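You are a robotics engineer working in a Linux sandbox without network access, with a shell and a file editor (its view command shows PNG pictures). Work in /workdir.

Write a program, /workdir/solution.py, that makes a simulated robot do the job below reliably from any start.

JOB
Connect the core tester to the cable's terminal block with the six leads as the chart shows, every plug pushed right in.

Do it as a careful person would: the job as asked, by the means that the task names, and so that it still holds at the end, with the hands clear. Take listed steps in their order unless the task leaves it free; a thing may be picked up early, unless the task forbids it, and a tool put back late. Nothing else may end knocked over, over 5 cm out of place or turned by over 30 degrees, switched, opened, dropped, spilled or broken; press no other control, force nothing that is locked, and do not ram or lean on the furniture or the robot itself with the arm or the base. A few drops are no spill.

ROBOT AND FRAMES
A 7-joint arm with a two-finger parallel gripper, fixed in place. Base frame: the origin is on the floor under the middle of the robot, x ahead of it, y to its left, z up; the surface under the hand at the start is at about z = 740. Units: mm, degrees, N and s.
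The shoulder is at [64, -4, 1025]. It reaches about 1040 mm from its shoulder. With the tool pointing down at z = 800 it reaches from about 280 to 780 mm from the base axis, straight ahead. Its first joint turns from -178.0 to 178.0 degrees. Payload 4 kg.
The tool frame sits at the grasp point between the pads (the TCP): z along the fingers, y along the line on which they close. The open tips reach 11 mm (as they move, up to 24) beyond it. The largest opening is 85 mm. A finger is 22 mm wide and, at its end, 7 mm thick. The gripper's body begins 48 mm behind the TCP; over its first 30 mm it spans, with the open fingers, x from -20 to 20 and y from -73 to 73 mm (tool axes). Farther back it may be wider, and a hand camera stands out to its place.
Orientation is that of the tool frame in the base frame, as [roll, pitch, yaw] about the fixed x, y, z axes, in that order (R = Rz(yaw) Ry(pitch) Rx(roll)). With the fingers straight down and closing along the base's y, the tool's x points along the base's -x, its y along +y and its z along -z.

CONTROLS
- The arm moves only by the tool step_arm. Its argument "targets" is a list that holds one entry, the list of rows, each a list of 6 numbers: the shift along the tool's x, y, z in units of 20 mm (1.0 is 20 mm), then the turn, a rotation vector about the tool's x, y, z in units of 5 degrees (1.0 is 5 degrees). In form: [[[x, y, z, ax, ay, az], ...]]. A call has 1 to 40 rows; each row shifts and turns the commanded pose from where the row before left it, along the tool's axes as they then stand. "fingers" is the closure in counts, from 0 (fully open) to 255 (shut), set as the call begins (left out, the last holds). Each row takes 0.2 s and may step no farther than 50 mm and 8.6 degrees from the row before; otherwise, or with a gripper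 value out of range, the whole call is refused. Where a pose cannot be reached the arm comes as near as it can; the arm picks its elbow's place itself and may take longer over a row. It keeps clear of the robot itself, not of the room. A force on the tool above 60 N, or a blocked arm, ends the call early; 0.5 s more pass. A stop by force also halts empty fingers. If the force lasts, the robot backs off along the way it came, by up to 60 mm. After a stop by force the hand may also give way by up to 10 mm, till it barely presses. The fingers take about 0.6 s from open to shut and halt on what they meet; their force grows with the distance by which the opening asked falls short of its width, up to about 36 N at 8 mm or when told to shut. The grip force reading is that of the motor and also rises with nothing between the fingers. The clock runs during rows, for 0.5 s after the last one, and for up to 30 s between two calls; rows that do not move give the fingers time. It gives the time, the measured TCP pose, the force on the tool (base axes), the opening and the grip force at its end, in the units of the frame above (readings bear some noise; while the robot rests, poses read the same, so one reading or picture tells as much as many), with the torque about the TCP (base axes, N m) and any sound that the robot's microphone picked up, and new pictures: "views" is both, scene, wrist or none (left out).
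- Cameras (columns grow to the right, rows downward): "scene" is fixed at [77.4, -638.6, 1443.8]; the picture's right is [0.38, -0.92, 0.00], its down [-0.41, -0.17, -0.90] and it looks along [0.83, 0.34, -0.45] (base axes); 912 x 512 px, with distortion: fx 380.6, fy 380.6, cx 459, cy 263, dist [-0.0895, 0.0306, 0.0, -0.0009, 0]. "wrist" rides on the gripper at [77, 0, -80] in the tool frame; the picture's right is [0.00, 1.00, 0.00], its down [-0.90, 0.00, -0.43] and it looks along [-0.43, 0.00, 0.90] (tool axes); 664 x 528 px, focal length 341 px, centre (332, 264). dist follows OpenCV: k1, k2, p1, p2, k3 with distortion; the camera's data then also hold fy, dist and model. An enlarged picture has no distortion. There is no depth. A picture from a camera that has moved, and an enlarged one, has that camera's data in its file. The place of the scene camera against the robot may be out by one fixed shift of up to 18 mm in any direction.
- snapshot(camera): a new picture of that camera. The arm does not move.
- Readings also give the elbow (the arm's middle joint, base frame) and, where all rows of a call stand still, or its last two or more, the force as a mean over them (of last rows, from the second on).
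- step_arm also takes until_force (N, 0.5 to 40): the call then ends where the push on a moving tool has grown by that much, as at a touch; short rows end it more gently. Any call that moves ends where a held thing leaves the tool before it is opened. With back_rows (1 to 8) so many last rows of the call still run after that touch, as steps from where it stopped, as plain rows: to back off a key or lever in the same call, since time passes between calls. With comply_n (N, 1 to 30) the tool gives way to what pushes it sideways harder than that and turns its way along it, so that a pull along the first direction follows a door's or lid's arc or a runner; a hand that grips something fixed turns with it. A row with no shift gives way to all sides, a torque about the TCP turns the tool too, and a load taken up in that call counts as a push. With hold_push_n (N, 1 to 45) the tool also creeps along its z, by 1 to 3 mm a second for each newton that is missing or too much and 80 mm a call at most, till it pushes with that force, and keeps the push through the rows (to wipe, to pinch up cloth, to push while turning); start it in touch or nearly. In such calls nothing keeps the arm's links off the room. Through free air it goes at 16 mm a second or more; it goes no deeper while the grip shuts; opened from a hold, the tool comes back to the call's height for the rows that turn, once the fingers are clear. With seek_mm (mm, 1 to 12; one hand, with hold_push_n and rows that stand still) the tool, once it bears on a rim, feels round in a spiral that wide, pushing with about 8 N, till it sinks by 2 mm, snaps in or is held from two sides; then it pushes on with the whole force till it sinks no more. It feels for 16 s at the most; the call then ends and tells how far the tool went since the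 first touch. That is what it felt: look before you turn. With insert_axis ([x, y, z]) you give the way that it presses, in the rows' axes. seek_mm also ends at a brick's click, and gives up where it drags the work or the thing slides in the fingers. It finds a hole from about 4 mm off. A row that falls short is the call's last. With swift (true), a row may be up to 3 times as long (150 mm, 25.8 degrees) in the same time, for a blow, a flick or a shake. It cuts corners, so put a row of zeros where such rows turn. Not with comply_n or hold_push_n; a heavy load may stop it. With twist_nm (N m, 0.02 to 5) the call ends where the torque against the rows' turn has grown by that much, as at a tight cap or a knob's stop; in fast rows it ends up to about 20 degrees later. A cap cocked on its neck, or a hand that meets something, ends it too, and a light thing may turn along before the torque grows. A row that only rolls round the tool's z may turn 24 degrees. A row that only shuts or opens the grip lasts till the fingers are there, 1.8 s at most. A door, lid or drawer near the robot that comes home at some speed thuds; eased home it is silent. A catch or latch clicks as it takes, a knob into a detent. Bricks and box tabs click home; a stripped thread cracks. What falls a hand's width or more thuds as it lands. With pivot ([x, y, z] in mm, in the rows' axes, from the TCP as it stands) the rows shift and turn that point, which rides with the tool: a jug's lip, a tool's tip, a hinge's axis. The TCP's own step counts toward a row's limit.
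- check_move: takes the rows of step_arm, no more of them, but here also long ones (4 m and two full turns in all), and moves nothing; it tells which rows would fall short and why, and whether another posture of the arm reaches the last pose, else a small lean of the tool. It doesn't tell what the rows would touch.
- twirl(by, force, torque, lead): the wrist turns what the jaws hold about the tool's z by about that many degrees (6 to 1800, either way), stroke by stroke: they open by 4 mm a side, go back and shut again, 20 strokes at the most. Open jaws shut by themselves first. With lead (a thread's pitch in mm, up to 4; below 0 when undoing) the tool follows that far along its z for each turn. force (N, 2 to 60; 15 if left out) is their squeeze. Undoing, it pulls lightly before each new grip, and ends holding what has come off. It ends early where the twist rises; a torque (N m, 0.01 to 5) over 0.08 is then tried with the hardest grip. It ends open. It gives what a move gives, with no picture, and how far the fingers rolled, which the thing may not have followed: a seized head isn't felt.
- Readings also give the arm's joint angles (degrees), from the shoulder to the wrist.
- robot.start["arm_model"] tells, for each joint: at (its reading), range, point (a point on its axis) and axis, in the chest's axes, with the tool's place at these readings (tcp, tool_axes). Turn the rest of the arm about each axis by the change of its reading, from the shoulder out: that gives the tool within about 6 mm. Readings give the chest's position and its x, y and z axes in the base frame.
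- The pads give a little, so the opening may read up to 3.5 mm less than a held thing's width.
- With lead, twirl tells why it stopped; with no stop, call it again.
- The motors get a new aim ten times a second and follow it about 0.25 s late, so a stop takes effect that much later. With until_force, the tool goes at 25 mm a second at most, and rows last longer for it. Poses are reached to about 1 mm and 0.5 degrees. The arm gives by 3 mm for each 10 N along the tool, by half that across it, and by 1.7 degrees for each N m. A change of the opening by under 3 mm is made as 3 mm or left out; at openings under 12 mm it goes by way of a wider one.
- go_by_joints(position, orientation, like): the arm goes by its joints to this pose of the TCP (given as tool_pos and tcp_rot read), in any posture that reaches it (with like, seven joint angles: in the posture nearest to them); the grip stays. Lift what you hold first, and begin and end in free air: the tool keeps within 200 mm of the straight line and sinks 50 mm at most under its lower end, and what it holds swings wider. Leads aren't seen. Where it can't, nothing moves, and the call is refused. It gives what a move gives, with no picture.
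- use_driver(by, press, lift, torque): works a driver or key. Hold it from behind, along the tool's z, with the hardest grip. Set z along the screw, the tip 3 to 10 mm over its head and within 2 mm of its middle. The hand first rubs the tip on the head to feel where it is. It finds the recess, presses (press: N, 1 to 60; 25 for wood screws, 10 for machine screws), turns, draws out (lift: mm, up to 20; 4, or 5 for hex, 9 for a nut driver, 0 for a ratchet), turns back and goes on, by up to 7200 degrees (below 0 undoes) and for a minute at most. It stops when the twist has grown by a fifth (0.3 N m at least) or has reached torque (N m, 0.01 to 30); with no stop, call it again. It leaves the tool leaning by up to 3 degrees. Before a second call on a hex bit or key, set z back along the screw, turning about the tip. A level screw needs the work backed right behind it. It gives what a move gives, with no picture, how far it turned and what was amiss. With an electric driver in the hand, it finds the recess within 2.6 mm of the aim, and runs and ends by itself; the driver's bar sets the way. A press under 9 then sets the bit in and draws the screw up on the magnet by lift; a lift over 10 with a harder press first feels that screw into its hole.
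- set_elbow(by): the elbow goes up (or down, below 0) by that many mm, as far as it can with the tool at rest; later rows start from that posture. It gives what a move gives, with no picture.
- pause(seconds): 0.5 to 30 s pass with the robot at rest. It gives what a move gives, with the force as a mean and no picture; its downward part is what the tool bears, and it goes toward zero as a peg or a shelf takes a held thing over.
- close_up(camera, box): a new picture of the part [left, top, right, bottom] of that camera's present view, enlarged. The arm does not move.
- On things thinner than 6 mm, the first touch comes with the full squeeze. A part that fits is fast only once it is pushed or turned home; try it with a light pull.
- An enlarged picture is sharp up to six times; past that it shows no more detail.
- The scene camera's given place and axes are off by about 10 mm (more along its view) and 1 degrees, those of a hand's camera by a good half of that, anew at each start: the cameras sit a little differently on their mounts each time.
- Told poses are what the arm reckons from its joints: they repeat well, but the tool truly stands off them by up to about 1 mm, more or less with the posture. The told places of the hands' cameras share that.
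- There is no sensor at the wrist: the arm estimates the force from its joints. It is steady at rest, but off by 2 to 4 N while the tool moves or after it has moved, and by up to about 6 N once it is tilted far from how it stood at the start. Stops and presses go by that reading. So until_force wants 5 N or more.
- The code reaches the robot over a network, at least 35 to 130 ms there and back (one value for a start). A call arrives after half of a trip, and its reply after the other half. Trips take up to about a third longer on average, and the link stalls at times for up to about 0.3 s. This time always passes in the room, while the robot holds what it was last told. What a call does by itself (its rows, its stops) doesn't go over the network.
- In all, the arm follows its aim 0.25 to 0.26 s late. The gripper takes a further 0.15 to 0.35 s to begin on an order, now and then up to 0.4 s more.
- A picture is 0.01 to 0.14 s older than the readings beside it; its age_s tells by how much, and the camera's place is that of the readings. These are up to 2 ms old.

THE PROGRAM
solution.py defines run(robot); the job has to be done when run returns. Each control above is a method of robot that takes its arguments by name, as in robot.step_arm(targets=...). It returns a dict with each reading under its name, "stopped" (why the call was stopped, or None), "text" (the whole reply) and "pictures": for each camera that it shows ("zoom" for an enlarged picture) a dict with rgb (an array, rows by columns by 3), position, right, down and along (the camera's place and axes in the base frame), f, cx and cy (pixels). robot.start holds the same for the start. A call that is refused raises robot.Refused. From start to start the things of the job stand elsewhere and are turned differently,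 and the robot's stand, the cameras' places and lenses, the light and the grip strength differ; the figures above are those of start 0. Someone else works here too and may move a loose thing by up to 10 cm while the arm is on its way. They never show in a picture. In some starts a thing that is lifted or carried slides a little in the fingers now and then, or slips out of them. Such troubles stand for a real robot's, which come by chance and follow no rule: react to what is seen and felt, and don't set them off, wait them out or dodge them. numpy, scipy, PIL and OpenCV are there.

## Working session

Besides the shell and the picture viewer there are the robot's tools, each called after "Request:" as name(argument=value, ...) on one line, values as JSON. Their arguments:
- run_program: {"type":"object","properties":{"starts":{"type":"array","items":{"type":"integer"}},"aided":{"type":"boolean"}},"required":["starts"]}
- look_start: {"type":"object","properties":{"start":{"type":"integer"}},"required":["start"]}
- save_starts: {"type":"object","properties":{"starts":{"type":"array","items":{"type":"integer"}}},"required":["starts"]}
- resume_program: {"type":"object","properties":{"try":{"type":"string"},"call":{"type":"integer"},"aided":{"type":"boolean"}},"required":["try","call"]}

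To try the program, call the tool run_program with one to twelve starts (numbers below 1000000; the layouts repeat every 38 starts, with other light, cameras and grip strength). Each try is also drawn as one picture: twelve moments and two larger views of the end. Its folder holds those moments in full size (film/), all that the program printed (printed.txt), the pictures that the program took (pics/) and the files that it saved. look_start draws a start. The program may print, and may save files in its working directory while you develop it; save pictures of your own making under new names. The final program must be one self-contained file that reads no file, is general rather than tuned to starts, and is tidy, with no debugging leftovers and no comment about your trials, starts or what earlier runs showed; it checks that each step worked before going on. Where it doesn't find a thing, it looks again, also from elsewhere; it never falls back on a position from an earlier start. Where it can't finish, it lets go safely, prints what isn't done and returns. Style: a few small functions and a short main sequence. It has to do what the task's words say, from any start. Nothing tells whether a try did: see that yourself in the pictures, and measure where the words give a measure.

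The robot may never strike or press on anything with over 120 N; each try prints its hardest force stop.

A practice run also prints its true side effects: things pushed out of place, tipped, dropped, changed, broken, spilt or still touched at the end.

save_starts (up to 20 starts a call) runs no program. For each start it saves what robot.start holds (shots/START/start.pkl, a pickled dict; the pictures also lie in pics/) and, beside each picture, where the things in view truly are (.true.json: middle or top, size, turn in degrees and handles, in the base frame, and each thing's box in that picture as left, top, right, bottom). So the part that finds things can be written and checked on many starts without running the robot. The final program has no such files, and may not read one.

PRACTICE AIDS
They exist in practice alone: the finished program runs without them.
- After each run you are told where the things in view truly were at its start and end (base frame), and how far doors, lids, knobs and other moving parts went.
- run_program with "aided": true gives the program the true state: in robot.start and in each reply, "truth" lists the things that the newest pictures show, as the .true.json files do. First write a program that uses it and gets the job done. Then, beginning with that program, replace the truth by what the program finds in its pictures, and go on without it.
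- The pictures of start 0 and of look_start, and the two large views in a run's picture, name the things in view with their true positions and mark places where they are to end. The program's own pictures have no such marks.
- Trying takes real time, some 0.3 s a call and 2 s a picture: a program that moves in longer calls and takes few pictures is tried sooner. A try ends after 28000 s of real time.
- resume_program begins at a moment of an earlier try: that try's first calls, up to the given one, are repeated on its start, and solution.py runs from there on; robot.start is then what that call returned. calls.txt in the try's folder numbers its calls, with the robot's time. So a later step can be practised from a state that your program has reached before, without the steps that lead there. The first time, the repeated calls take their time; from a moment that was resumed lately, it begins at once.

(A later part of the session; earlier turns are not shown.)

Request:
run_program(starts=[0,1,2,3,5,6,8,9,10,11,12,13], aided=true)

```text
start 0: the program ran to its end; ended at 683 s after 476 calls; force stops 0; side effects: none; picture: runs/013_start0/film.png
truly, at the start (base frame, mm): red lead middle [553.0, 606.0, 743.0]; yellow lead middle [589.0, -85.0, 743.0]; yellow plug middle [702.0, -17.0, 747.0], turned -121.0 degrees; yellow plug middle [683.0, -50.0, 747.0], turned -121.0 degrees; green lead middle [381.0, 88.0, 743.0]; green plug middle [525.0, 60.0, 747.0], turned -108.0 degrees; green plug middle [513.0, 24.0, 747.0], turned -108.0 degrees; blue lead middle [472.0, 702.0, 743.0]; blue plug middle [620.0, 706.0, 747.0], turned -96.0 degrees; blue plug middle [616.0, 668.0, 747.0], turned -96.0 degrees; white lead middle [451.0, -39.0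, 743.0]; white plug middle [596.0, -18.0, 747.0], turned -89.0 degrees; white plug middle [597.0, -56.0, 747.0], turned -89.0 degrees; orange lead middle [416.0, 601.0, 743.0]; orange plug middle [535.0, 521.0, 747.0], turned -129.0 degrees; orange plug middle [527.0, 503.0, 747.0], turned -126.0 degrees
truly, at the end (base frame, mm): red lead middle [495.0, 312.0, 769.0]; red plug middle [600.0, 186.0, 785.0], turned -90.0 degrees; red plug middle [600.0, 445.0, 785.0], turned -90.0 degrees; yellow lead middle [489.0, 304.0, 760.0]; yellow plug middle [600.0, 220.0, 785.0], turned -90.0 degrees; yellow plug middle [600.0, 413.0, 785.0], turned -90.0 degrees; green lead middle [482.0, 232.0, 757.0]; green plug middle [600.0, 379.0, 785.0], turned -90.0 degrees; green plug middle [600.0, 88.0, 785.0], turned -90.0 degrees; blue lead middle [475.0, 244.0, 768.0]; blue plug middle [600.0, 121.0, 785.0], turned -90.0 degrees; blue plug middle [600.0, 346.0, 785.0], turned -90.0 degrees; white lead middle [504.0, 188.0, 765.0]; white plug middle [600.0, 55.0, 785.0], turned -90.0 degrees; white plug middle [600.0, 313.0, 785.0], turned -90.0 degrees; orange lead middle [468.0, 218.0, 760.0]
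real 1041

start 1: the program ran to its end; ended at 1249 s after 956 calls; force stops 0; side effects: none; picture: runs/013_start1/film.png
truly, at the start (base frame, mm): red lead middle [89.0, 588.0, 743.0]; red plug middle [191.0, 693.0, 747.0], turned -52.0 degrees; red plug middle [215.0, 663.0, 747.0], turned -52.0 degrees; yellow lead middle [780.0, 194.0, 743.0]; yellow plug middle [789.0, 340.0, 747.0], turned -11.0 degrees; yellow plug middle [827.0, 333.0, 747.0], turned -11.0 degrees; green lead middle [518.0, 201.0, 745.0]; green plug middle [586.0, 333.0, 746.0], turned -35.0 degrees; green plug middle [617.0, 308.0, 746.0], turned -40.0 degrees; blue lead middle [123.0, 703.0, 743.0]; blue plug middle [241.0, 791.0, 747.0], turned -61.0 degrees; blue plug middle [260.0, 758.0, 747.0], turned -61.0 degrees; white lead middle [565.0, 183.0, 744.0]; white plug middle [699.0, 236.0, 747.0], turned -71.0 degrees; white plug middle [712.0, 202.0, 747.0], turned -76.0 degrees; orange lead middle [212.0, 422.0, 742.0]
truly, at the end (base frame, mm): red lead middle [204.0, 537.0, 744.0]; red plug middle [194.0, 695.0, 747.0], turned -4.0 degrees; red plug middle [340.0, 621.0, 747.0], turned -56.0 degrees; yellow lead middle [780.0, 194.0, 743.0]; yellow plug middle [789.0, 340.0, 747.0], turned -11.0 degrees; yellow plug middle [827.0, 333.0, 747.0], turned -11.0 degrees; green lead middle [520.0, 250.0, 746.0]; green plug middle [597.0, 368.0, 746.0], turned -52.0 degrees; green plug middle [573.0, 380.0, 748.0], turned -4.0 degrees; blue lead middle [225.0, 570.0, 746.0]; blue plug middle [199.0, 767.0, 746.0], turned -13.0 degrees; blue plug middle [416.0, 553.0, 746.0], turned -74.0 degrees; white lead middle [484.0, 215.0, 746.0]; white plug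 middle [550.0, 293.0, 746.0], turned -82.0 degrees; white plug middle [594.0, 339.0, 747.0], turned -27.0 degrees; orange lead middle [365.0, 373.0, 743.0]
Not done: too many attempts failed
real 2184

start 2: the program ran to its end; ended at 539 s after 401 calls; force stops 0; side effects: none; picture: runs/013_start2/film.png
truly, at the start (base frame, mm): red lead middle [486.0, 325.0, 743.0]; red plug middle [632.0, 341.0, 747.0], turned -91.0 degrees; red plug middle [632.0, 303.0, 747.0], turned -91.0 degrees; yellow lead middle [514.0, -468.0, 743.0]; yellow plug middle [636.0, -386.0, 747.0], turned -64.0 degrees; yellow plug middle [653.0, -420.0, 747.0], turned -64.0 degrees; green lead middle [364.0, -169.0, 743.0]; green plug middle [511.0, -177.0, 747.0], turned -100.0 degrees; green plug middle [504.0, -214.0, 747.0], turned -100.0 degrees; blue lead middle [374.0, 506.0, 743.0]; blue plug middle [518.0, 479.0, 747.0], turned -108.0 degrees; blue plug middle [506.0, 443.0, 747.0], turned -108.0 degrees; white lead middle [328.0, -319.0, 743.0]; white plug middle [471.0, -283.0, 747.0], turned -83.0 degrees; white plug middle [475.0, -321.0, 747.0], turned -83.0 degrees; orange lead middle [276.0, 206.0, 740.0]
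truly, at the end (base frame, mm): red lead middle [423.0, 120.0, 763.0]; red plug middle [550.0, 245.0, 785.0], turned -90.0 degrees; red plug middle [549.0, -14.0, 785.0], turned -90.0 degrees; yellow lead middle [426.0, 115.0, 764.0]; yellow plug middle [550.0, 19.0, 785.0], turned -90.0 degrees; yellow plug middle [550.0, 212.0, 785.0], turned -90.0 degrees; green lead middle [449.0, 33.0, 764.0]; green plug middle [550.0, -112.0, 785.0], turned -90.0 degrees; green plug middle [550.0, 179.0, 785.0], turned -90.0 degrees; blue lead middle [432.0, 34.0, 763.0]; blue plug middle [550.0, -80.0, 785.0], turned -90.0 degrees; blue plug middle [550.0, 146.0, 785.0], turned -90.0 degrees; white lead middle [442.0, -17.0, 763.0]; white plug middle [550.0, -146.0, 785.0], turned -90.0 degrees; white plug middle [550.0, 113.0, 785.0], turned -90.0 degrees; orange lead middle [411.0, 21.0, 757.0]
real 862

start 3: the program ran to its end; ended at 627 s after 441 calls; force stops 0; side effects: none; picture: runs/013_start3/film.png
truly, at the start (base frame, mm): red lead middle [131.0, 646.0, 743.0]; red plug middle [248.0, 735.0, 747.0], turned -60.0 degrees; red plug middle [267.0, 702.0, 747.0], turned -60.0 degrees; yellow lead middle [595.0, 210.0, 743.0]; yellow plug middle [735.0, 269.0, 747.0], turned -77.0 degrees; yellow plug middle [734.0, 231.0, 747.0], turned -62.0 degrees; green lead middle [428.0, 140.0, 743.0]; green plug middle [496.0, 276.0, 747.0], turned -31.0 degrees; green plug middle [553.0, 219.0, 747.0], turned -48.0 degrees; blue lead middle [-46.0, 634.0, 743.0]; blue plug middle [65.0, 729.0, 747.0], turned -57.0 degrees; blue plug middle [86.0, 698.0, 747.0], turned -57.0 degrees; white lead middle [494.0, 190.0, 754.0]; white plug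 middle [613.0, 271.0, 746.0], turned 118.0 degrees; white plug middle [632.0, 236.0, 746.0], turned 110.0 degrees; orange lead middle [73.0, 496.0, 743.0]
truly, at the end (base frame, mm): red lead middle [301.0, 394.0, 761.0]; red plug middle [469.0, 379.0, 785.0], turned -45.0 degrees; red plug middle [286.0, 563.0, 785.0], turned -45.0 degrees; yellow lead middle [289.0, 383.0, 766.0]; yellow plug middle [446.0, 403.0, 785.0], turned -45.0 degrees; yellow plug middle [309.0, 539.0, 785.0], turned -45.0 degrees; green lead middle [366.0, 340.0, 764.0]; green plug middle [539.0, 310.0, 785.0], turned -45.0 degrees; green plug middle [333.0, 516.0, 785.0], turned -44.0 degrees; blue lead middle [348.0, 332.0, 763.0]; blue plug middle [516.0, 333.0, 785.0], turned -45.0 degrees; blue plug middle [356.0, 492.0, 785.0], turned -45.0 degrees; white lead middle [380.0, 288.0, 766.0]; white plug middle [562.0, 286.0, 785.0], turned 135.0 degrees; white plug middle [379.0, 469.0, 785.0], turned 135.0 degrees; orange lead middle [355.0, 311.0, 757.0]
real 1003

start 5: the program ran to its end; ended at 710 s after 520 calls; force stops 0; side effects: none; picture: runs/013_start5/film.png
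truly, at the start (base frame, mm): red lead middle [529.0, 394.0, 743.0]; red plug middle [668.0, 413.0, 747.0], turned -76.0 degrees; red plug middle [677.0, 376.0, 747.0], turned -76.0 degrees; yellow lead middle [382.0, -363.0, 743.0]; yellow plug middle [523.0, -322.0, 747.0], turned -81.0 degrees; yellow plug middle [529.0, -359.0, 747.0], turned -81.0 degrees; green lead middle [360.0, -72.0, 743.0]; green plug middle [505.0, -43.0, 747.0], turned -86.0 degrees; green plug middle [507.0, -81.0, 747.0], turned -86.0 degrees; blue lead middle [375.0, 536.0, 743.0]; blue plug middle [519.0, 568.0, 747.0], turned -85.0 degrees; blue plug middle [522.0, 531.0, 747.0], turned -85.0 degrees; white lead middle [514.0, -305.0, 743.0]; white plug middle [637.0, -277.0, 747.0], turned -54.0 degrees; white plug middle [659.0, -308.0, 747.0], turned -54.0 degrees; orange lead middle [350.0, 264.0, 743.0]
truly, at the end (base frame, mm): red lead middle [424.0, 174.0, 762.0]; red plug middle [550.0, 295.0, 785.0], turned -90.0 degrees; red plug middle [550.0, 36.0, 785.0], turned -90.0 degrees; yellow lead middle [413.0, 167.0, 764.0]; yellow plug middle [550.0, 262.0, 785.0], turned -90.0 degrees; yellow plug middle [550.0, 69.0, 785.0], turned -90.0 degrees; green lead middle [433.0, 82.0, 755.0]; green plug middle [550.0, 229.0, 785.0], turned -90.0 degrees; green plug middle [550.0, -63.0, 785.0], turned -90.0 degrees; blue lead middle [432.0, 82.0, 764.0]; blue plug middle [550.0, -30.0, 785.0], turned -90.0 degrees; blue plug middle [550.0, 196.0, 785.0], turned -90.0 degrees; white lead middle [439.0, 30.0, 769.0]; white plug middle [550.0, -96.0, 785.0], turned -90.0 degrees; white plug middle [550.0, 163.0, 785.0], turned -90.0 degrees; orange lead middle [417.0,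 69.0, 760.0]
real 1178

start 6: the program ran to its end; ended at 566 s after 406 calls; force stops 1, the hardest at 70 N; side effects: none; picture: runs/013_start6/film.png
truly, at the start (base frame, mm): red lead middle [86.0, 593.0, 743.0]; red plug middle [181.0, 705.0, 747.0], turned -47.0 degrees; red plug middle [207.0, 677.0, 747.0], turned -47.0 degrees; yellow lead middle [678.0, -6.0, 743.0]; yellow plug middle [745.0, 125.0, 747.0], turned -35.0 degrees; yellow plug middle [776.0, 104.0, 747.0], turned -35.0 degrees; green lead middle [498.0, 138.0, 743.0]; green plug middle [498.0, 285.0, 747.0], turned -8.0 degrees; green plug middle [536.0, 280.0, 747.0], turned -8.0 degrees; blue lead middle [105.0, 733.0, 743.0]; blue plug middle [238.0, 795.0, 747.0], turned -73.0 degrees; blue plug middle [250.0, 759.0, 747.0], turned -73.0 degrees; white lead middle [600.0, 198.0, 743.0]; white plug middle [674.0, 325.0, 747.0], turned -38.0 degrees; white plug middle [704.0, 301.0, 747.0], turned -38.0 degrees; orange lead middle [262.0, 399.0, 743.0]
truly, at the end (base frame, mm): red lead middle [336.0, 429.0, 763.0]; red plug middle [504.0, 415.0, 785.0], turned -45.0 degrees; red plug middle [321.0, 598.0, 785.0], turned -45.0 degrees; yellow lead middle [325.0, 419.0, 766.0]; yellow plug middle [481.0, 438.0, 785.0], turned -45.0 degrees; yellow plug middle [344.0, 575.0, 785.0], turned -45.0 degrees; green lead middle [386.0, 363.0, 759.0]; green plug middle [368.0, 551.0, 785.0], turned -45.0 degrees; green plug middle [574.0, 345.0, 785.0], turned -45.0 degrees; blue lead middle [387.0, 360.0, 766.0]; blue plug middle [551.0, 368.0, 785.0], turned -45.0 degrees; blue plug middle [391.0, 528.0, 785.0], turned -45.0 degrees; white lead middle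 [427.0, 335.0, 770.0]; white plug middle [598.0, 322.0, 785.0], turned -45.0 degrees; white plug middle [414.0, 505.0, 785.0], turned -45.0 degrees; orange lead middle [395.0, 339.0, 763.0]
real 905

start 8: the program ran to its end; ended at 1017 s after 733 calls; force stops 2, the hardest at 71 N; side effects: none; picture: runs/013_start8/film.png
truly, at the start (base frame, mm): red lead middle [539.0, 527.0, 743.0]; red plug middle [686.0, 502.0, 747.0], turned -121.0 degrees; red plug middle [666.0, 470.0, 747.0], turned -121.0 degrees; yellow lead middle [570.0, -243.0, 743.0]; yellow plug middle [684.0, -174.0, 747.0], turned -111.0 degrees; yellow plug middle [671.0, -209.0, 747.0], turned -111.0 degrees; green lead middle [362.0, -122.0, 743.0]; green plug middle [506.0, -92.0, 747.0], turned -86.0 degrees; green plug middle [509.0, -130.0, 747.0], turned -86.0 degrees; blue lead middle [431.0, 598.0, 743.0]; blue plug middle [577.0, 583.0, 747.0], turned -103.0 degrees; blue plug middle [569.0, 546.0, 747.0], turned -103.0 degrees; white lead middle [470.0, -377.0, 743.0]; white plug middle [582.0, -281.0, 747.0], turned -57.0 degrees; white plug middle [602.0, -313.0, 747.0], turned -57.0 degrees; orange lead middle [351.0, 299.0, 743.0]
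truly, at the end (base frame, mm): red lead middle [443.0, 168.0, 767.0]; red plug middle [550.0, 36.0, 785.0], turned -90.0 degrees; red plug middle [550.0, 295.0, 785.0], turned -90.0 degrees; yellow lead middle [516.0, 226.0, 774.0]; yellow plug middle [545.0, 262.0, 785.0], turned 91.0 degrees; yellow plug middle [547.0, 70.0, 785.0], turned -90.0 degrees; green lead middle [429.0, 86.0, 760.0]; green plug middle [550.0, 229.0, 785.0], turned -90.0 degrees; green plug middle [550.0, -63.0, 785.0], turned -90.0 degrees; blue lead middle [431.0, 85.0, 765.0]; blue plug middle [550.0, -30.0, 785.0], turned -90.0 degrees; blue plug middle [550.0, 196.0, 785.0], turned -90.0 degrees; white lead middle [440.0, 32.0, 762.0]; white plug middle [550.0, -95.0, 785.0], turned -90.0 degrees; white plug middle [547.0, 163.0, 785.0], turned -90.0 degrees; orange lead middle [421.0, 63.0, 758.0]
real 1792

start 9: the program ran to its end; ended at 791 s after 523 calls; force stops 0; side effects: none; picture: runs/013_start9/film.png
truly, at the start (base frame, mm): red lead middle [94.0, 637.0, 743.0]; red plug middle [211.0, 727.0, 747.0], turned -58.0 degrees; red plug middle [230.0, 694.0, 747.0], turned -55.0 degrees; yellow lead middle [685.0, 96.0, 743.0]; yellow plug middle [753.0, 226.0, 747.0], turned -35.0 degrees; yellow plug middle [784.0, 204.0, 747.0], turned -35.0 degrees; green lead middle [398.0, 63.0, 740.0]; green plug middle [466.0, 195.0, 747.0], turned -32.0 degrees; green plug middle [482.0, 178.0, 746.0], turned -30.0 degrees; blue lead middle [64.0, 578.0, 744.0]; blue plug middle [58.0, 724.0, 747.0], turned -9.0 degrees; blue plug middle [117.0, 719.0, 747.0], turned -13.0 degrees; white lead middle [541.0, 113.0, 743.0]; white plug middle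 [665.0, 190.0, 747.0], turned -68.0 degrees; white plug middle [683.0, 155.0, 747.0], turned -68.0 degrees; orange lead middle [59.0, 473.0, 744.0]
truly, at the end (base frame, mm): red lead middle [320.0, 394.0, 768.0]; red plug middle [286.0, 562.0, 785.0], turned 135.0 degrees; red plug middle [469.0, 379.0, 785.0], turned -45.0 degrees; yellow lead middle [301.0, 384.0, 760.0]; yellow plug middle [446.0, 403.0, 785.0], turned -46.0 degrees; yellow plug middle [309.0, 539.0, 785.0], turned -45.0 degrees; green lead middle [352.0, 328.0, 760.0]; green plug middle [333.0, 516.0, 785.0], turned -45.0 degrees; green plug middle [539.0, 309.0, 785.0], turned -45.0 degrees; blue lead middle [373.0, 391.0, 781.0]; blue plug middle [515.0, 333.0, 785.0], turned -46.0 degrees; blue plug middle [356.0, 492.0, 785.0], turned -45.0 degrees; white lead middle [394.0, 301.0, 763.0]; white plug middle [562.0, 286.0, 785.0], turned -45.0 degrees; white plug middle [379.0, 469.0, 785.0], turned -45.0 degrees; orange lead middle [349.0, 303.0, 757.0]
real 1493

start 10: the program ran to its end; ended at 507 s after 376 calls; force stops 0; side effects: none; picture: runs/013_start10/film.png
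truly, at the start (base frame, mm): red lead middle [144.0, 654.0, 743.0]; red plug middle [246.0, 760.0, 747.0], turned -51.0 degrees; red plug middle [270.0, 730.0, 747.0], turned -51.0 degrees; yellow lead middle [592.0, 21.0, 743.0]; yellow plug middle [709.0, 110.0, 747.0], turned -60.0 degrees; yellow plug middle [728.0, 77.0, 747.0], turned -60.0 degrees; green lead middle [465.0, 69.0, 743.0]; green plug middle [546.0, 192.0, 747.0], turned -41.0 degrees; green plug middle [575.0, 167.0, 747.0], turned -41.0 degrees; blue lead middle [-27.0, 721.0, 743.0]; blue plug middle [103.0, 790.0, 747.0], turned -70.0 degrees; blue plug middle [117.0, 755.0, 747.0], turned -70.0 degrees; white lead middle [614.0, 150.0, 743.0]; white plug middle [730.0, 242.0, 747.0], turned -73.0 degrees; white plug middle [741.0, 205.0, 747.0], turned -74.0 degrees; orange lead middle [142.0, 439.0, 743.0]
truly, at the end (base frame, mm): red lead middle [300.0, 395.0, 762.0]; red plug middle [469.0, 379.0, 785.0], turned -45.0 degrees; red plug middle [286.0, 562.0, 785.0], turned -45.0 degrees; yellow lead middle [288.0, 386.0, 765.0]; yellow plug middle [446.0, 403.0, 785.0], turned -45.0 degrees; yellow plug middle [309.0, 539.0, 785.0], turned -45.0 degrees; green lead middle [365.0, 383.0, 764.0]; green plug middle [539.0, 309.0, 785.0], turned -45.0 degrees; green plug middle [333.0, 516.0, 785.0], turned -45.0 degrees; blue lead middle [348.0, 331.0, 765.0]; blue plug middle [516.0, 333.0, 785.0], turned -45.0 degrees; blue plug middle [356.0, 492.0, 785.0], turned -45.0 degrees; white lead middle [393.0, 303.0, 763.0]; white plug middle [562.0, 286.0, 785.0], turned -45.0 degrees; white plug middle [379.0, 469.0, 785.0], turned -45.0 degrees; orange lead middle [355.0, 308.0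, 757.0]
real 803

start 11: the program ran to its end; ended at 559 s after 415 calls; force stops 0; side effects: none; picture: runs/013_start11/film.png
truly, at the start (base frame, mm): red lead middle [136.0, 473.0, 743.0]; red plug middle [208.0, 601.0, 747.0], turned -37.0 degrees; red plug middle [239.0, 578.0, 747.0], turned -37.0 degrees; yellow lead middle [622.0, 67.0, 743.0]; yellow plug middle [689.0, 198.0, 747.0], turned -35.0 degrees; yellow plug middle [720.0, 176.0, 747.0], turned -35.0 degrees; green lead middle [375.0, 234.0, 743.0]; green plug middle [512.0, 288.0, 747.0], turned -76.0 degrees; green plug middle [521.0, 251.0, 747.0], turned -76.0 degrees; blue lead middle [149.0, 723.0, 743.0]; blue plug middle [265.0, 809.0, 747.0], turned -53.0 degrees; blue plug middle [287.0, 778.0, 747.0], turned -53.0 degrees; white lead middle [565.0, 252.0, 743.0]; white plug middle [676.0, 351.0, 747.0], turned -69.0 degrees; white plug middle [689.0, 315.0, 747.0], turned -69.0 degrees; orange lead middle [105.0, 628.0, 743.0]
truly, at the end (base frame, mm): red lead middle [287.0, 454.0, 758.0]; red plug middle [286.0, 633.0, 785.0], turned -45.0 degrees; red plug middle [469.0, 450.0, 785.0], turned -45.0 degrees; yellow lead middle [290.0, 454.0, 764.0]; yellow plug middle [446.0, 474.0, 785.0], turned -45.0 degrees; yellow plug middle [309.0, 610.0, 785.0], turned -45.0 degrees; green lead middle [368.0, 415.0, 764.0]; green plug middle [539.0, 380.0, 785.0], turned -45.0 degrees; green plug middle [332.0, 586.0, 785.0], turned -45.0 degrees; blue lead middle [352.0, 400.0, 763.0]; blue plug middle [516.0, 404.0, 785.0], turned -45.0 degrees; blue plug middle [356.0, 563.0, 785.0], turned -45.0 degrees; white lead middle [393.0, 371.0, 767.0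]; white plug middle [562.0, 357.0, 785.0], turned -45.0 degrees; white plug middle [379.0, 540.0, 785.0], turned -45.0 degrees; orange lead middle [353.0, 379.0, 760.0]
real 912

start 12: the program ran to its end; ended at 595 s after 420 calls; force stops 0; side effects: none; picture: runs/013_start12/film.png
truly, at the start (base frame, mm): red lead middle [337.0, 343.0, 743.0]; red plug middle [483.0, 360.0, 747.0], turned -91.0 degrees; red plug middle [483.0, 322.0, 747.0], turned -91.0 degrees; yellow lead middle [534.0, -370.0, 745.0]; yellow plug middle [646.0, -275.0, 747.0], turned -83.0 degrees; yellow plug middle [651.0, -313.0, 747.0], turned -83.0 degrees; green lead middle [325.0, -249.0, 743.0]; green plug middle [468.0, -215.0, 747.0], turned -84.0 degrees; green plug middle [472.0, -253.0, 747.0], turned -84.0 degrees; blue lead middle [444.0, 430.0, 743.0]; blue plug middle [587.0, 462.0, 747.0], turned -85.0 degrees; blue plug middle [591.0, 424.0, 747.0], turned -85.0 degrees; white lead middle [426.0, -384.0, 743.0]; white plug middle [558.0, -320.0, 747.0], turned -72.0 degrees; white plug middle [570.0, -357.0, 747.0], turned -72.0 degrees; orange lead middle [483.0, 343.0, 743.0]
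truly, at the end (base frame, mm): red lead middle [437.0, 113.0, 763.0]; red plug middle [550.0, -14.0, 785.0], turned -90.0 degrees; red plug middle [550.0, 245.0, 785.0], turned -90.0 degrees; yellow lead middle [437.0, 98.0, 757.0]; yellow plug middle [550.0, 19.0, 785.0], turned -90.0 degrees; yellow plug middle [550.0, 212.0, 785.0], turned -90.0 degrees; green lead middle [454.0, 34.0, 759.0]; green plug middle [550.0, -113.0, 785.0], turned -90.0 degrees; green plug middle [550.0, 179.0, 785.0], turned -90.0 degrees; blue lead middle [433.0, 34.0, 760.0]; blue plug middle [550.0, -80.0, 785.0], turned -90.0 degrees; blue plug middle [550.0, 146.0, 785.0], turned -90.0 degrees; white lead middle [442.0, -16.0, 762.0]; white plug middle [550.0, -145.0, 785.0], turned -90.0 degrees; white plug middle [550.0, 113.0, 785.0], turned -90.0 degrees; orange lead middle [433.0, 44.0, 774.0]
real 1080

start 13: the program ran to its end; ended at 584 s after 401 calls; force stops 0; side effects: none; picture: runs/013_start13/film.png
truly, at the start (base frame, mm): red lead middle [589.0, 500.0, 747.0]; red plug middle [735.0, 489.0, 747.0], turned -103.0 degrees; red plug middle [726.0, 452.0, 747.0], turned -103.0 degrees; yellow lead middle [623.0, -270.0, 743.0]; yellow plug middle [734.0, -174.0, 747.0], turned -59.0 degrees; yellow plug middle [755.0, -205.0, 747.0], turned -56.0 degrees; green lead middle [389.0, -48.0, 742.0]; green plug middle [533.0, -78.0, 747.0], turned -109.0 degrees; green plug middle [521.0, -113.0, 747.0], turned -109.0 degrees; blue lead middle [470.0, 451.0, 743.0]; blue plug middle [579.0, 551.0, 747.0], turned -55.0 degrees; blue plug middle [601.0, 519.0, 747.0], turned -55.0 degrees; white lead middle [616.0, -212.0, 744.0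]; white plug middle [750.0, -268.0, 747.0], turned -122.0 degrees; white plug middle [732.0, -305.0, 747.0], turned -123.0 degrees; orange lead middle [449.0, 292.0, 743.0]
truly, at the end (base frame, mm): red lead middle [548.0, 166.0, 763.0]; red plug middle [650.0, 37.0, 785.0], turned -90.0 degrees; red plug middle [650.0, 295.0, 785.0], turned -90.0 degrees; yellow lead middle [526.0, 164.0, 764.0]; yellow plug middle [650.0, 70.0, 785.0], turned -90.0 degrees; yellow plug middle [650.0, 263.0, 785.0], turned -90.0 degrees; green lead middle [529.0, 84.0, 759.0]; green plug middle [650.0, 229.0, 785.0], turned -90.0 degrees; green plug middle [650.0, -62.0, 785.0], turned -90.0 degrees; blue lead middle [530.0, 88.0, 764.0]; blue plug middle [650.0, -29.0, 785.0], turned -90.0 degrees; blue plug middle [650.0, 196.0, 785.0], turned -90.0 degrees; white lead middle [549.0, 24.0, 761.0]; white plug middle [650.0, -95.0, 785.0], turned -90.0 degrees; white plug middle [649.0, 163.0, 785.0], turned -90.0 degrees; orange lead middle [511.0, 58.0, 758.0]
real 969
```

```bash
cd /workdir; python3 sm.py '013_*' | cut -c1-520
```

```text
0 (L0) n=10 u=-10.3..-9.9 off=1.5 g0 g1 SLID w1 Tw w0 To o0 o1 Fy Ty y1 Ty y0 Tr r0 Tr r1 Tb Tb b0 b1 RECHECK
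1 (L1) n=10 u=-112.0..112.1 off=328.3 o1 stop#48 MISS stop#56 MISS stop#64 SLID MISS stop#72 MISS Foh o0 stop#97 MISS stop#105 MISS stop#113 MISS stop#121 SLID Foh o1 stop#149 Foh o0 stop#179 SLID MISS stop#187 SLID MISS SLID Foh o1 SLID Foh g0 stop#240 SLID Fgh g1 SLID stop#270 MISS stop#278 MISS stop#286 MISS stop#294 MISS stop#299 Fgh Tg r0 SLID Frh Tg g0 SLID SLID MISS Fgh g1 SLID MISS SLID SLID MISS stop#437 Fgh g1 SLID stop#466 Fgh r0 SLID SLID Frh Tg g1 SLID Fgh g1 stop#554 SLID MISS stop#562 SLID Fgh Tg r0 
2 (L2) n=10 u=-10.5..-9.2 off=0.8 o1 o0 SLID g1 g0 w1 w0 SLID b0 SLID b1 Tr Tr Tr r0 r1 SLID y1 SLID y0 RECHECK RECHECK
3 (L3) n=10 u=-12.1..-10.6 off=1.5 o0 o1 r0 SLID r1 Tw Tw Tw g1 Tg Tg g0 Tw b0 SLID b1 w1 SLID w0 SLID y1 SLID y0 SLID
5 (L5) n=10 u=-9.6..-9.4 off=0.5 g0 g1 o0 SLID MISS SLID Foh o0 To o1 b0 b1 Tr Tr Tr r0 SLID MISS SLID r1 SLID Ty y1 SLID MISS SLID y0 SLID Fyh Ty y0 w1 w0 RECHECK
6 (L6) n=10 u=-10.1..-8.4 off=1.2 g0 g1 Fo o1 To stop#122 To o0 r0 r1 SLID b0 SLID b1 Tw w1 w0 SLID y1 y0 SLID
8 (L8) n=10 u=-14.9..-9.9 off=0.7 g0 g1 o0 o1 Ty y1 SLID Ty stop#190 Ty stop#210 LOST Ty y0 SLID PRESS stop#278 PRESS stop#297 PRESS stop#315 w1 SLID w0 PRESS PRESS PRESS Tr r0 SLID r1 SLID b0 SLID b1 RECHECK PRESS stop#574 PRESS stop#593 PRESS stop#614 RECHECK PRESS PRESS PRESS RECHECK PRESS PRESS PRESS
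9 (L9) n=10 u=-10.2..-9.3 off=0.5 o1 o0 SLID stop#73 MISS Tg g0 g1 w1 w0 y1 y0 SLID b0 b1 Tr Tr Tr Tr Fr Tr Tr Fr Tr Tr OOR#425 Tr stop#453 Fr r0 SLID SLID MISS r1 SLID
10 (L10) n=10 u=-10.5..-8.8 off=0.7 g1 Tg g0 o0 SLID o1 r0 r1 SLID w1 SLID w0 SLID y1 y0 b0 b1 RECHECK
11 (L11) n=10 u=-13.8..-11.4 off=3.7 r1 r0 g1 Tg g0 o0 To o1 SLID b0 b1 y1 SLID y0 Tw Tw w1 w0 RECHECK RECHECK
12 (L12) n=10 u=-10.1..-9.9 off=0.8 g1 g0 y1 y0 b0 b1 SLID w1 w0 SLID To o0 LOST Foh r0 r1 To o0 To o1
13 (L13) n=10 u=-11.0..-9.8 off=0.8 g0 SLID g1 o1 o0 r0 SLID Tr r1 b0 b1 w1 Tw w0 SLID Ty y1 y0 RECHECK
```

```bash
cd /workdir && ls && wc -l parts/*.py && cat parts/p1_base.py
```

```text
__pycache__
base.py
calib0.py
data.py
ins.py
logs.py
meas.py
mk.sh
mos.py
old
parts
pics
runs
shots
sm.py
sol.py
solution.py
start0
t1.py
t2.py
t3.py
t_cal.py
t_cal2.py
t_col.py
t_cross.py
t_cross2.py
t_det.py
t_det2.py
t_held.py
t_hole.py
t_plan.py
t_plan0.py
tmp
tools_m.py
vw.py
   31 parts/dev.py
  233 parts/p1_base.py
  148 parts/p25_plugs.py
  185 parts/p2_boxes.py
  142 parts/p3_world.py
  301 parts/p4_leads.py
  194 parts/p5_sockets.py
   31 parts/p6_main.py
   22 parts/x_data.py
    9 parts/x_tour.py
 1296 total
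"""Connect the core tester to the cable's terminal block with the six leads.

Units are mm, degrees and N. The hand's attitude is a heading (the way a held plug
points) and a tilt (the fingers leaning that way).
"""
from collections import Counter
from copy import copy
from dataclasses import dataclass, replace
from itertools import combinations, product

import cv2
import numpy as np
from scipy.optimize import least_squares, minimize
from scipy.spatial.transform import Rotation

# The chart: lead colour -> (tester socket, terminal of the cable).
CHART = {"red": (1, "L2"), "yellow": (2, "L1"), "green": (3, "EARTH"),
         "blue": (4, "N"), "white": (5, "ARMOUR"), "orange": (6, "L3")}
TERMINALS = ["L1", "L2", "L3", "N", "EARTH", "ARMOUR"]
COLOURS = list(CHART)

BENCH = 740.0
SOCKET_Z, SOCKET_PITCH, RING_RADIUS = BENCH + 45, 33.0, 11.5
BOX_SPACING = 226.0
UP = np.array([0.0, 0.0, 1.0])

SHOULDER = np.array([60.0, 0.0, 1025.0])
WRIST_REACH, WRIST_TO_TCP = (258.0, 722.0), 309.5
CAMERA_IN_TOOL = np.array([77.0, 0.0, -80.0])


class GiveUp(Exception):
    """The job cannot go on."""


# ---------------------------------------------------------------- geometry

def ahead(heading):
    return np.array([np.cos(np.radians(heading)), np.sin(np.radians(heading)), 0.0])


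def bearing(v):
    return float(np.degrees(np.arctan2(v[1], v[0])))


def wrap(angle):
    return (angle + 180.0) % 360.0 - 180.0


def unit(v):
    return v / np.linalg.norm(v, axis=-1, keepdims=True)


def tool_axes(heading, tilt):
    s, c = np.sin(np.radians(tilt)), np.cos(np.radians(tilt))
    f = ahead(heading)
    return np.column_stack([-f * c - UP * s, ahead(heading + 90), f * s - UP * c])


@dataclass
class Pose:
    """A pose of the hand."""
    at: np.ndarray
    heading: float
    tilt: float

    def __post_init__(self):
        self.heading = bearing(self.at) + wrap(self.heading - bearing(self.at))

    @property
    def axes(self):
        return tool_axes(self.heading, self.tilt)

    @property
    def reachable(self):
        span = self.at - WRIST_TO_TCP * self.axes[:, 2] - SHOULDER
        return (WRIST_REACH[0] < np.linalg.norm(span) < WRIST_REACH[1] and np.hypot(*span[:2]) > 220
                and abs(self.heading - bearing(self.at)) < 140)

    def shifted(self, by):
        return replace(self, at=self.at + by)

    def towards(self, other, part):
        return Pose(self.at + (other.at - self.at) * part,
                    self.heading + (other.heading - self.heading) * part,
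                    self.tilt + (other.tilt - self.tilt) * part)


def rest_pose(azimuth):
    return Pose(ahead(azimuth) * 470 + UP * 1010, azimuth, 15.0)


# ---------------------------------------------------------------- hand and camera

class View:
    """A picture of the hand camera, with the mount's error taken out."""

    def __init__(self, picture, mount):
        self.picture, self.rgb = picture, picture["rgb"]
        self.f, self.centre = picture["f"], np.array([picture["cx"], picture["cy"]]) - 0.5
        told = np.column_stack([picture[k] for k in ("right", "down", "along")])
        self.at = picture["position"] + told @ mount[:3]
        self.axes = told @ Rotation.from_rotvec(mount[3:6], degrees=True).as_matrix()

    def project(self, points):
        local = (points - self.at) @ self.axes
        return local[..., :2] / np.maximum(local[..., 2:], 1.0) * self.f + self.centre

    def rays(self, pixels):
        flat = (np.asarray(pixels, float) - self.centre) / self.f
        return np.concatenate([flat, np.ones_like(flat[..., :1])], -1) @ self.axes.T

    def on_plane(self, pixels, point, normal=UP):
        rays = self.rays(pixels)
        return self.at + rays * (((point - self.at) @ normal) / (rays @ normal))[..., None]

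    def sample(self, points, image=None):
        """The picture's values at a grid of points in space."""
        pixels = self.project(points).astype(np.float32)
        return cv2.remap(self.rgb if image is None else image, pixels[..., 0], pixels[..., 1],
                         cv2.INTER_LINEAR)


class Hand:
    """Moves the arm to absolute poses and keeps track of the commanded one."""

    def __init__(self, robot):
        self.robot, self.reading = robot, robot.start
        self.mount, self.opening = np.zeros(6), 85.0
        self.adopt_reading()

    @property
    def at(self):
        return np.array(self.reading["tool_pos"], float)

    @property
    def axes(self):
        return Rotation.from_euler("xyz", self.reading["tcp_rot"], degrees=True).as_matrix()

    @property
    def force(self):
        return np.array(self.reading.get("mean force", self.reading["ft_force"]), float)

    @property
    def measured(self):
        heading = bearing(self.axes[:, 1]) - 90
        return Pose(self.at, heading, np.degrees(np.arcsin(self.axes[:, 2] @ ahead(heading))))

    @property
    def width(self):
        return self.reading["grip_width"]

    def adopt_reading(self):
        self.pose, self.aim = self.measured, self.axes

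    def move(self, *poses, speed=150.0, opening=None, **guards):
        """Go through the poses in straight lines. False where a stop ended the move."""
        if opening is not None:
            self.opening = opening
        path = []
        for start, end in zip((self.pose,) + poses, poses):
            turn = np.hypot(end.heading - start.heading, end.tilt - start.tilt)
            count = int(max(np.linalg.norm(end.at - start.at) / (0.2 * speed), turn / 7.0)) + 1
            path += [start.towards(end, k / count) for k in range(1, count + 1)]
        return self.follow(path + [path[-1]], **guards)

    def follow(self, path, **guards):
        fingers = int(np.clip(round((86.5 - self.opening) * 2.93), 0, 255)) if self.opening else 255
        for first in range(0, len(path), 40):
            rows = []
            for pose in path[first:first + 40]:
                turn = Rotation.from_matrix(self.aim.T @ pose.axes).as_rotvec(degrees=True)
                rows.append([*((pose.at - self.pose.at) @ self.aim / 20).tolist(), *(turn / 5).tolist()])
                self.pose, self.aim = pose, pose.axes
            self.reading = self.robot.step_arm(targets=[rows], fingers=fingers, **guards)
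            if self.reading["stopped"] or "out of reach" in self.reading["text"]:
                self.adopt_reading()
                return False
        return True

    @property
    def in_posture(self):
        """Elbow out to the right and wrist flipped: so the hand can turn far both ways."""
        _, shoulder, upper_arm, _, forearm, wrist, _ = self.reading["joint angles"]
        return shoulder > 0 and -110 < upper_arm < -10 and forearm < -40 and wrist < 0

    def take_posture(self, azimuth):
        for turn in (0, -20, 20, -40):
            pose = rest_pose(azimuth + turn)
            try:
                self.reading = self.robot.go_by_joints(
                    position=pose.at.tolist(), like=[azimuth + turn - 45, 40, -70, 100, -130, -70, -35],
                    orientation=Rotation.from_matrix(pose.axes).as_euler("xyz", degrees=True).tolist())
            except self.robot.Refused as refusal:
                trace("refused", refusal)
                continue
            self.adopt_reading()
            trace("posture", self.reading["joint angles"], self.reading["time_s"], self.reading["stopped"])
            if self.in_posture:
                return

    def reach(self, *poses, within=1.5, **options):
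        """A move through free air that ends with the measured pose on the last one."""
        arrived = self.move(*poses, **options)
        for _ in range(3):
            turn = Rotation.from_matrix(self.axes.T @ poses[-1].axes).magnitude()
            if not arrived or (np.linalg.norm(self.at - poses[-1].at) < within and turn < 0.02):
                break
            self.adopt_reading()
            arrived = self.move(poses[-1], speed=50)
        return arrived

    def grip(self, opening):
        self.opening = opening
        self.follow([self.pose] * 4)
        return self.width

    def look(self):
        self.last_view = View(self.robot.snapshot(camera="wrist")["pictures"]["wrist"], self.mount)
        self.camera = self.axes.T @ (self.last_view.at - self.at), self.axes.T @ self.last_view.axes
        return self.last_view

    def look_at(self, points, margin=22):
        """An enlarged picture round some points."""
        view, (place, axes) = copy(self.last_view), self.camera
        view.at, view.axes = self.at + self.axes @ place, self.axes @ axes
        pixels, size = view.project(points), np.array(view.rgb.shape[1::-1])
        half = size * min(((np.ptp(pixels, axis=0) / 2 + margin) / size).max(), 0.5)
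        middle = np.clip((pixels.min(0) + pixels.max(0)) / 2, half, size - half)
        reply = self.robot.close_up(camera="wrist", box=[int(v) for v in (*(middle - half), *(middle + half))])
        return View(reply["pictures"]["zoom"], self.mount)
```

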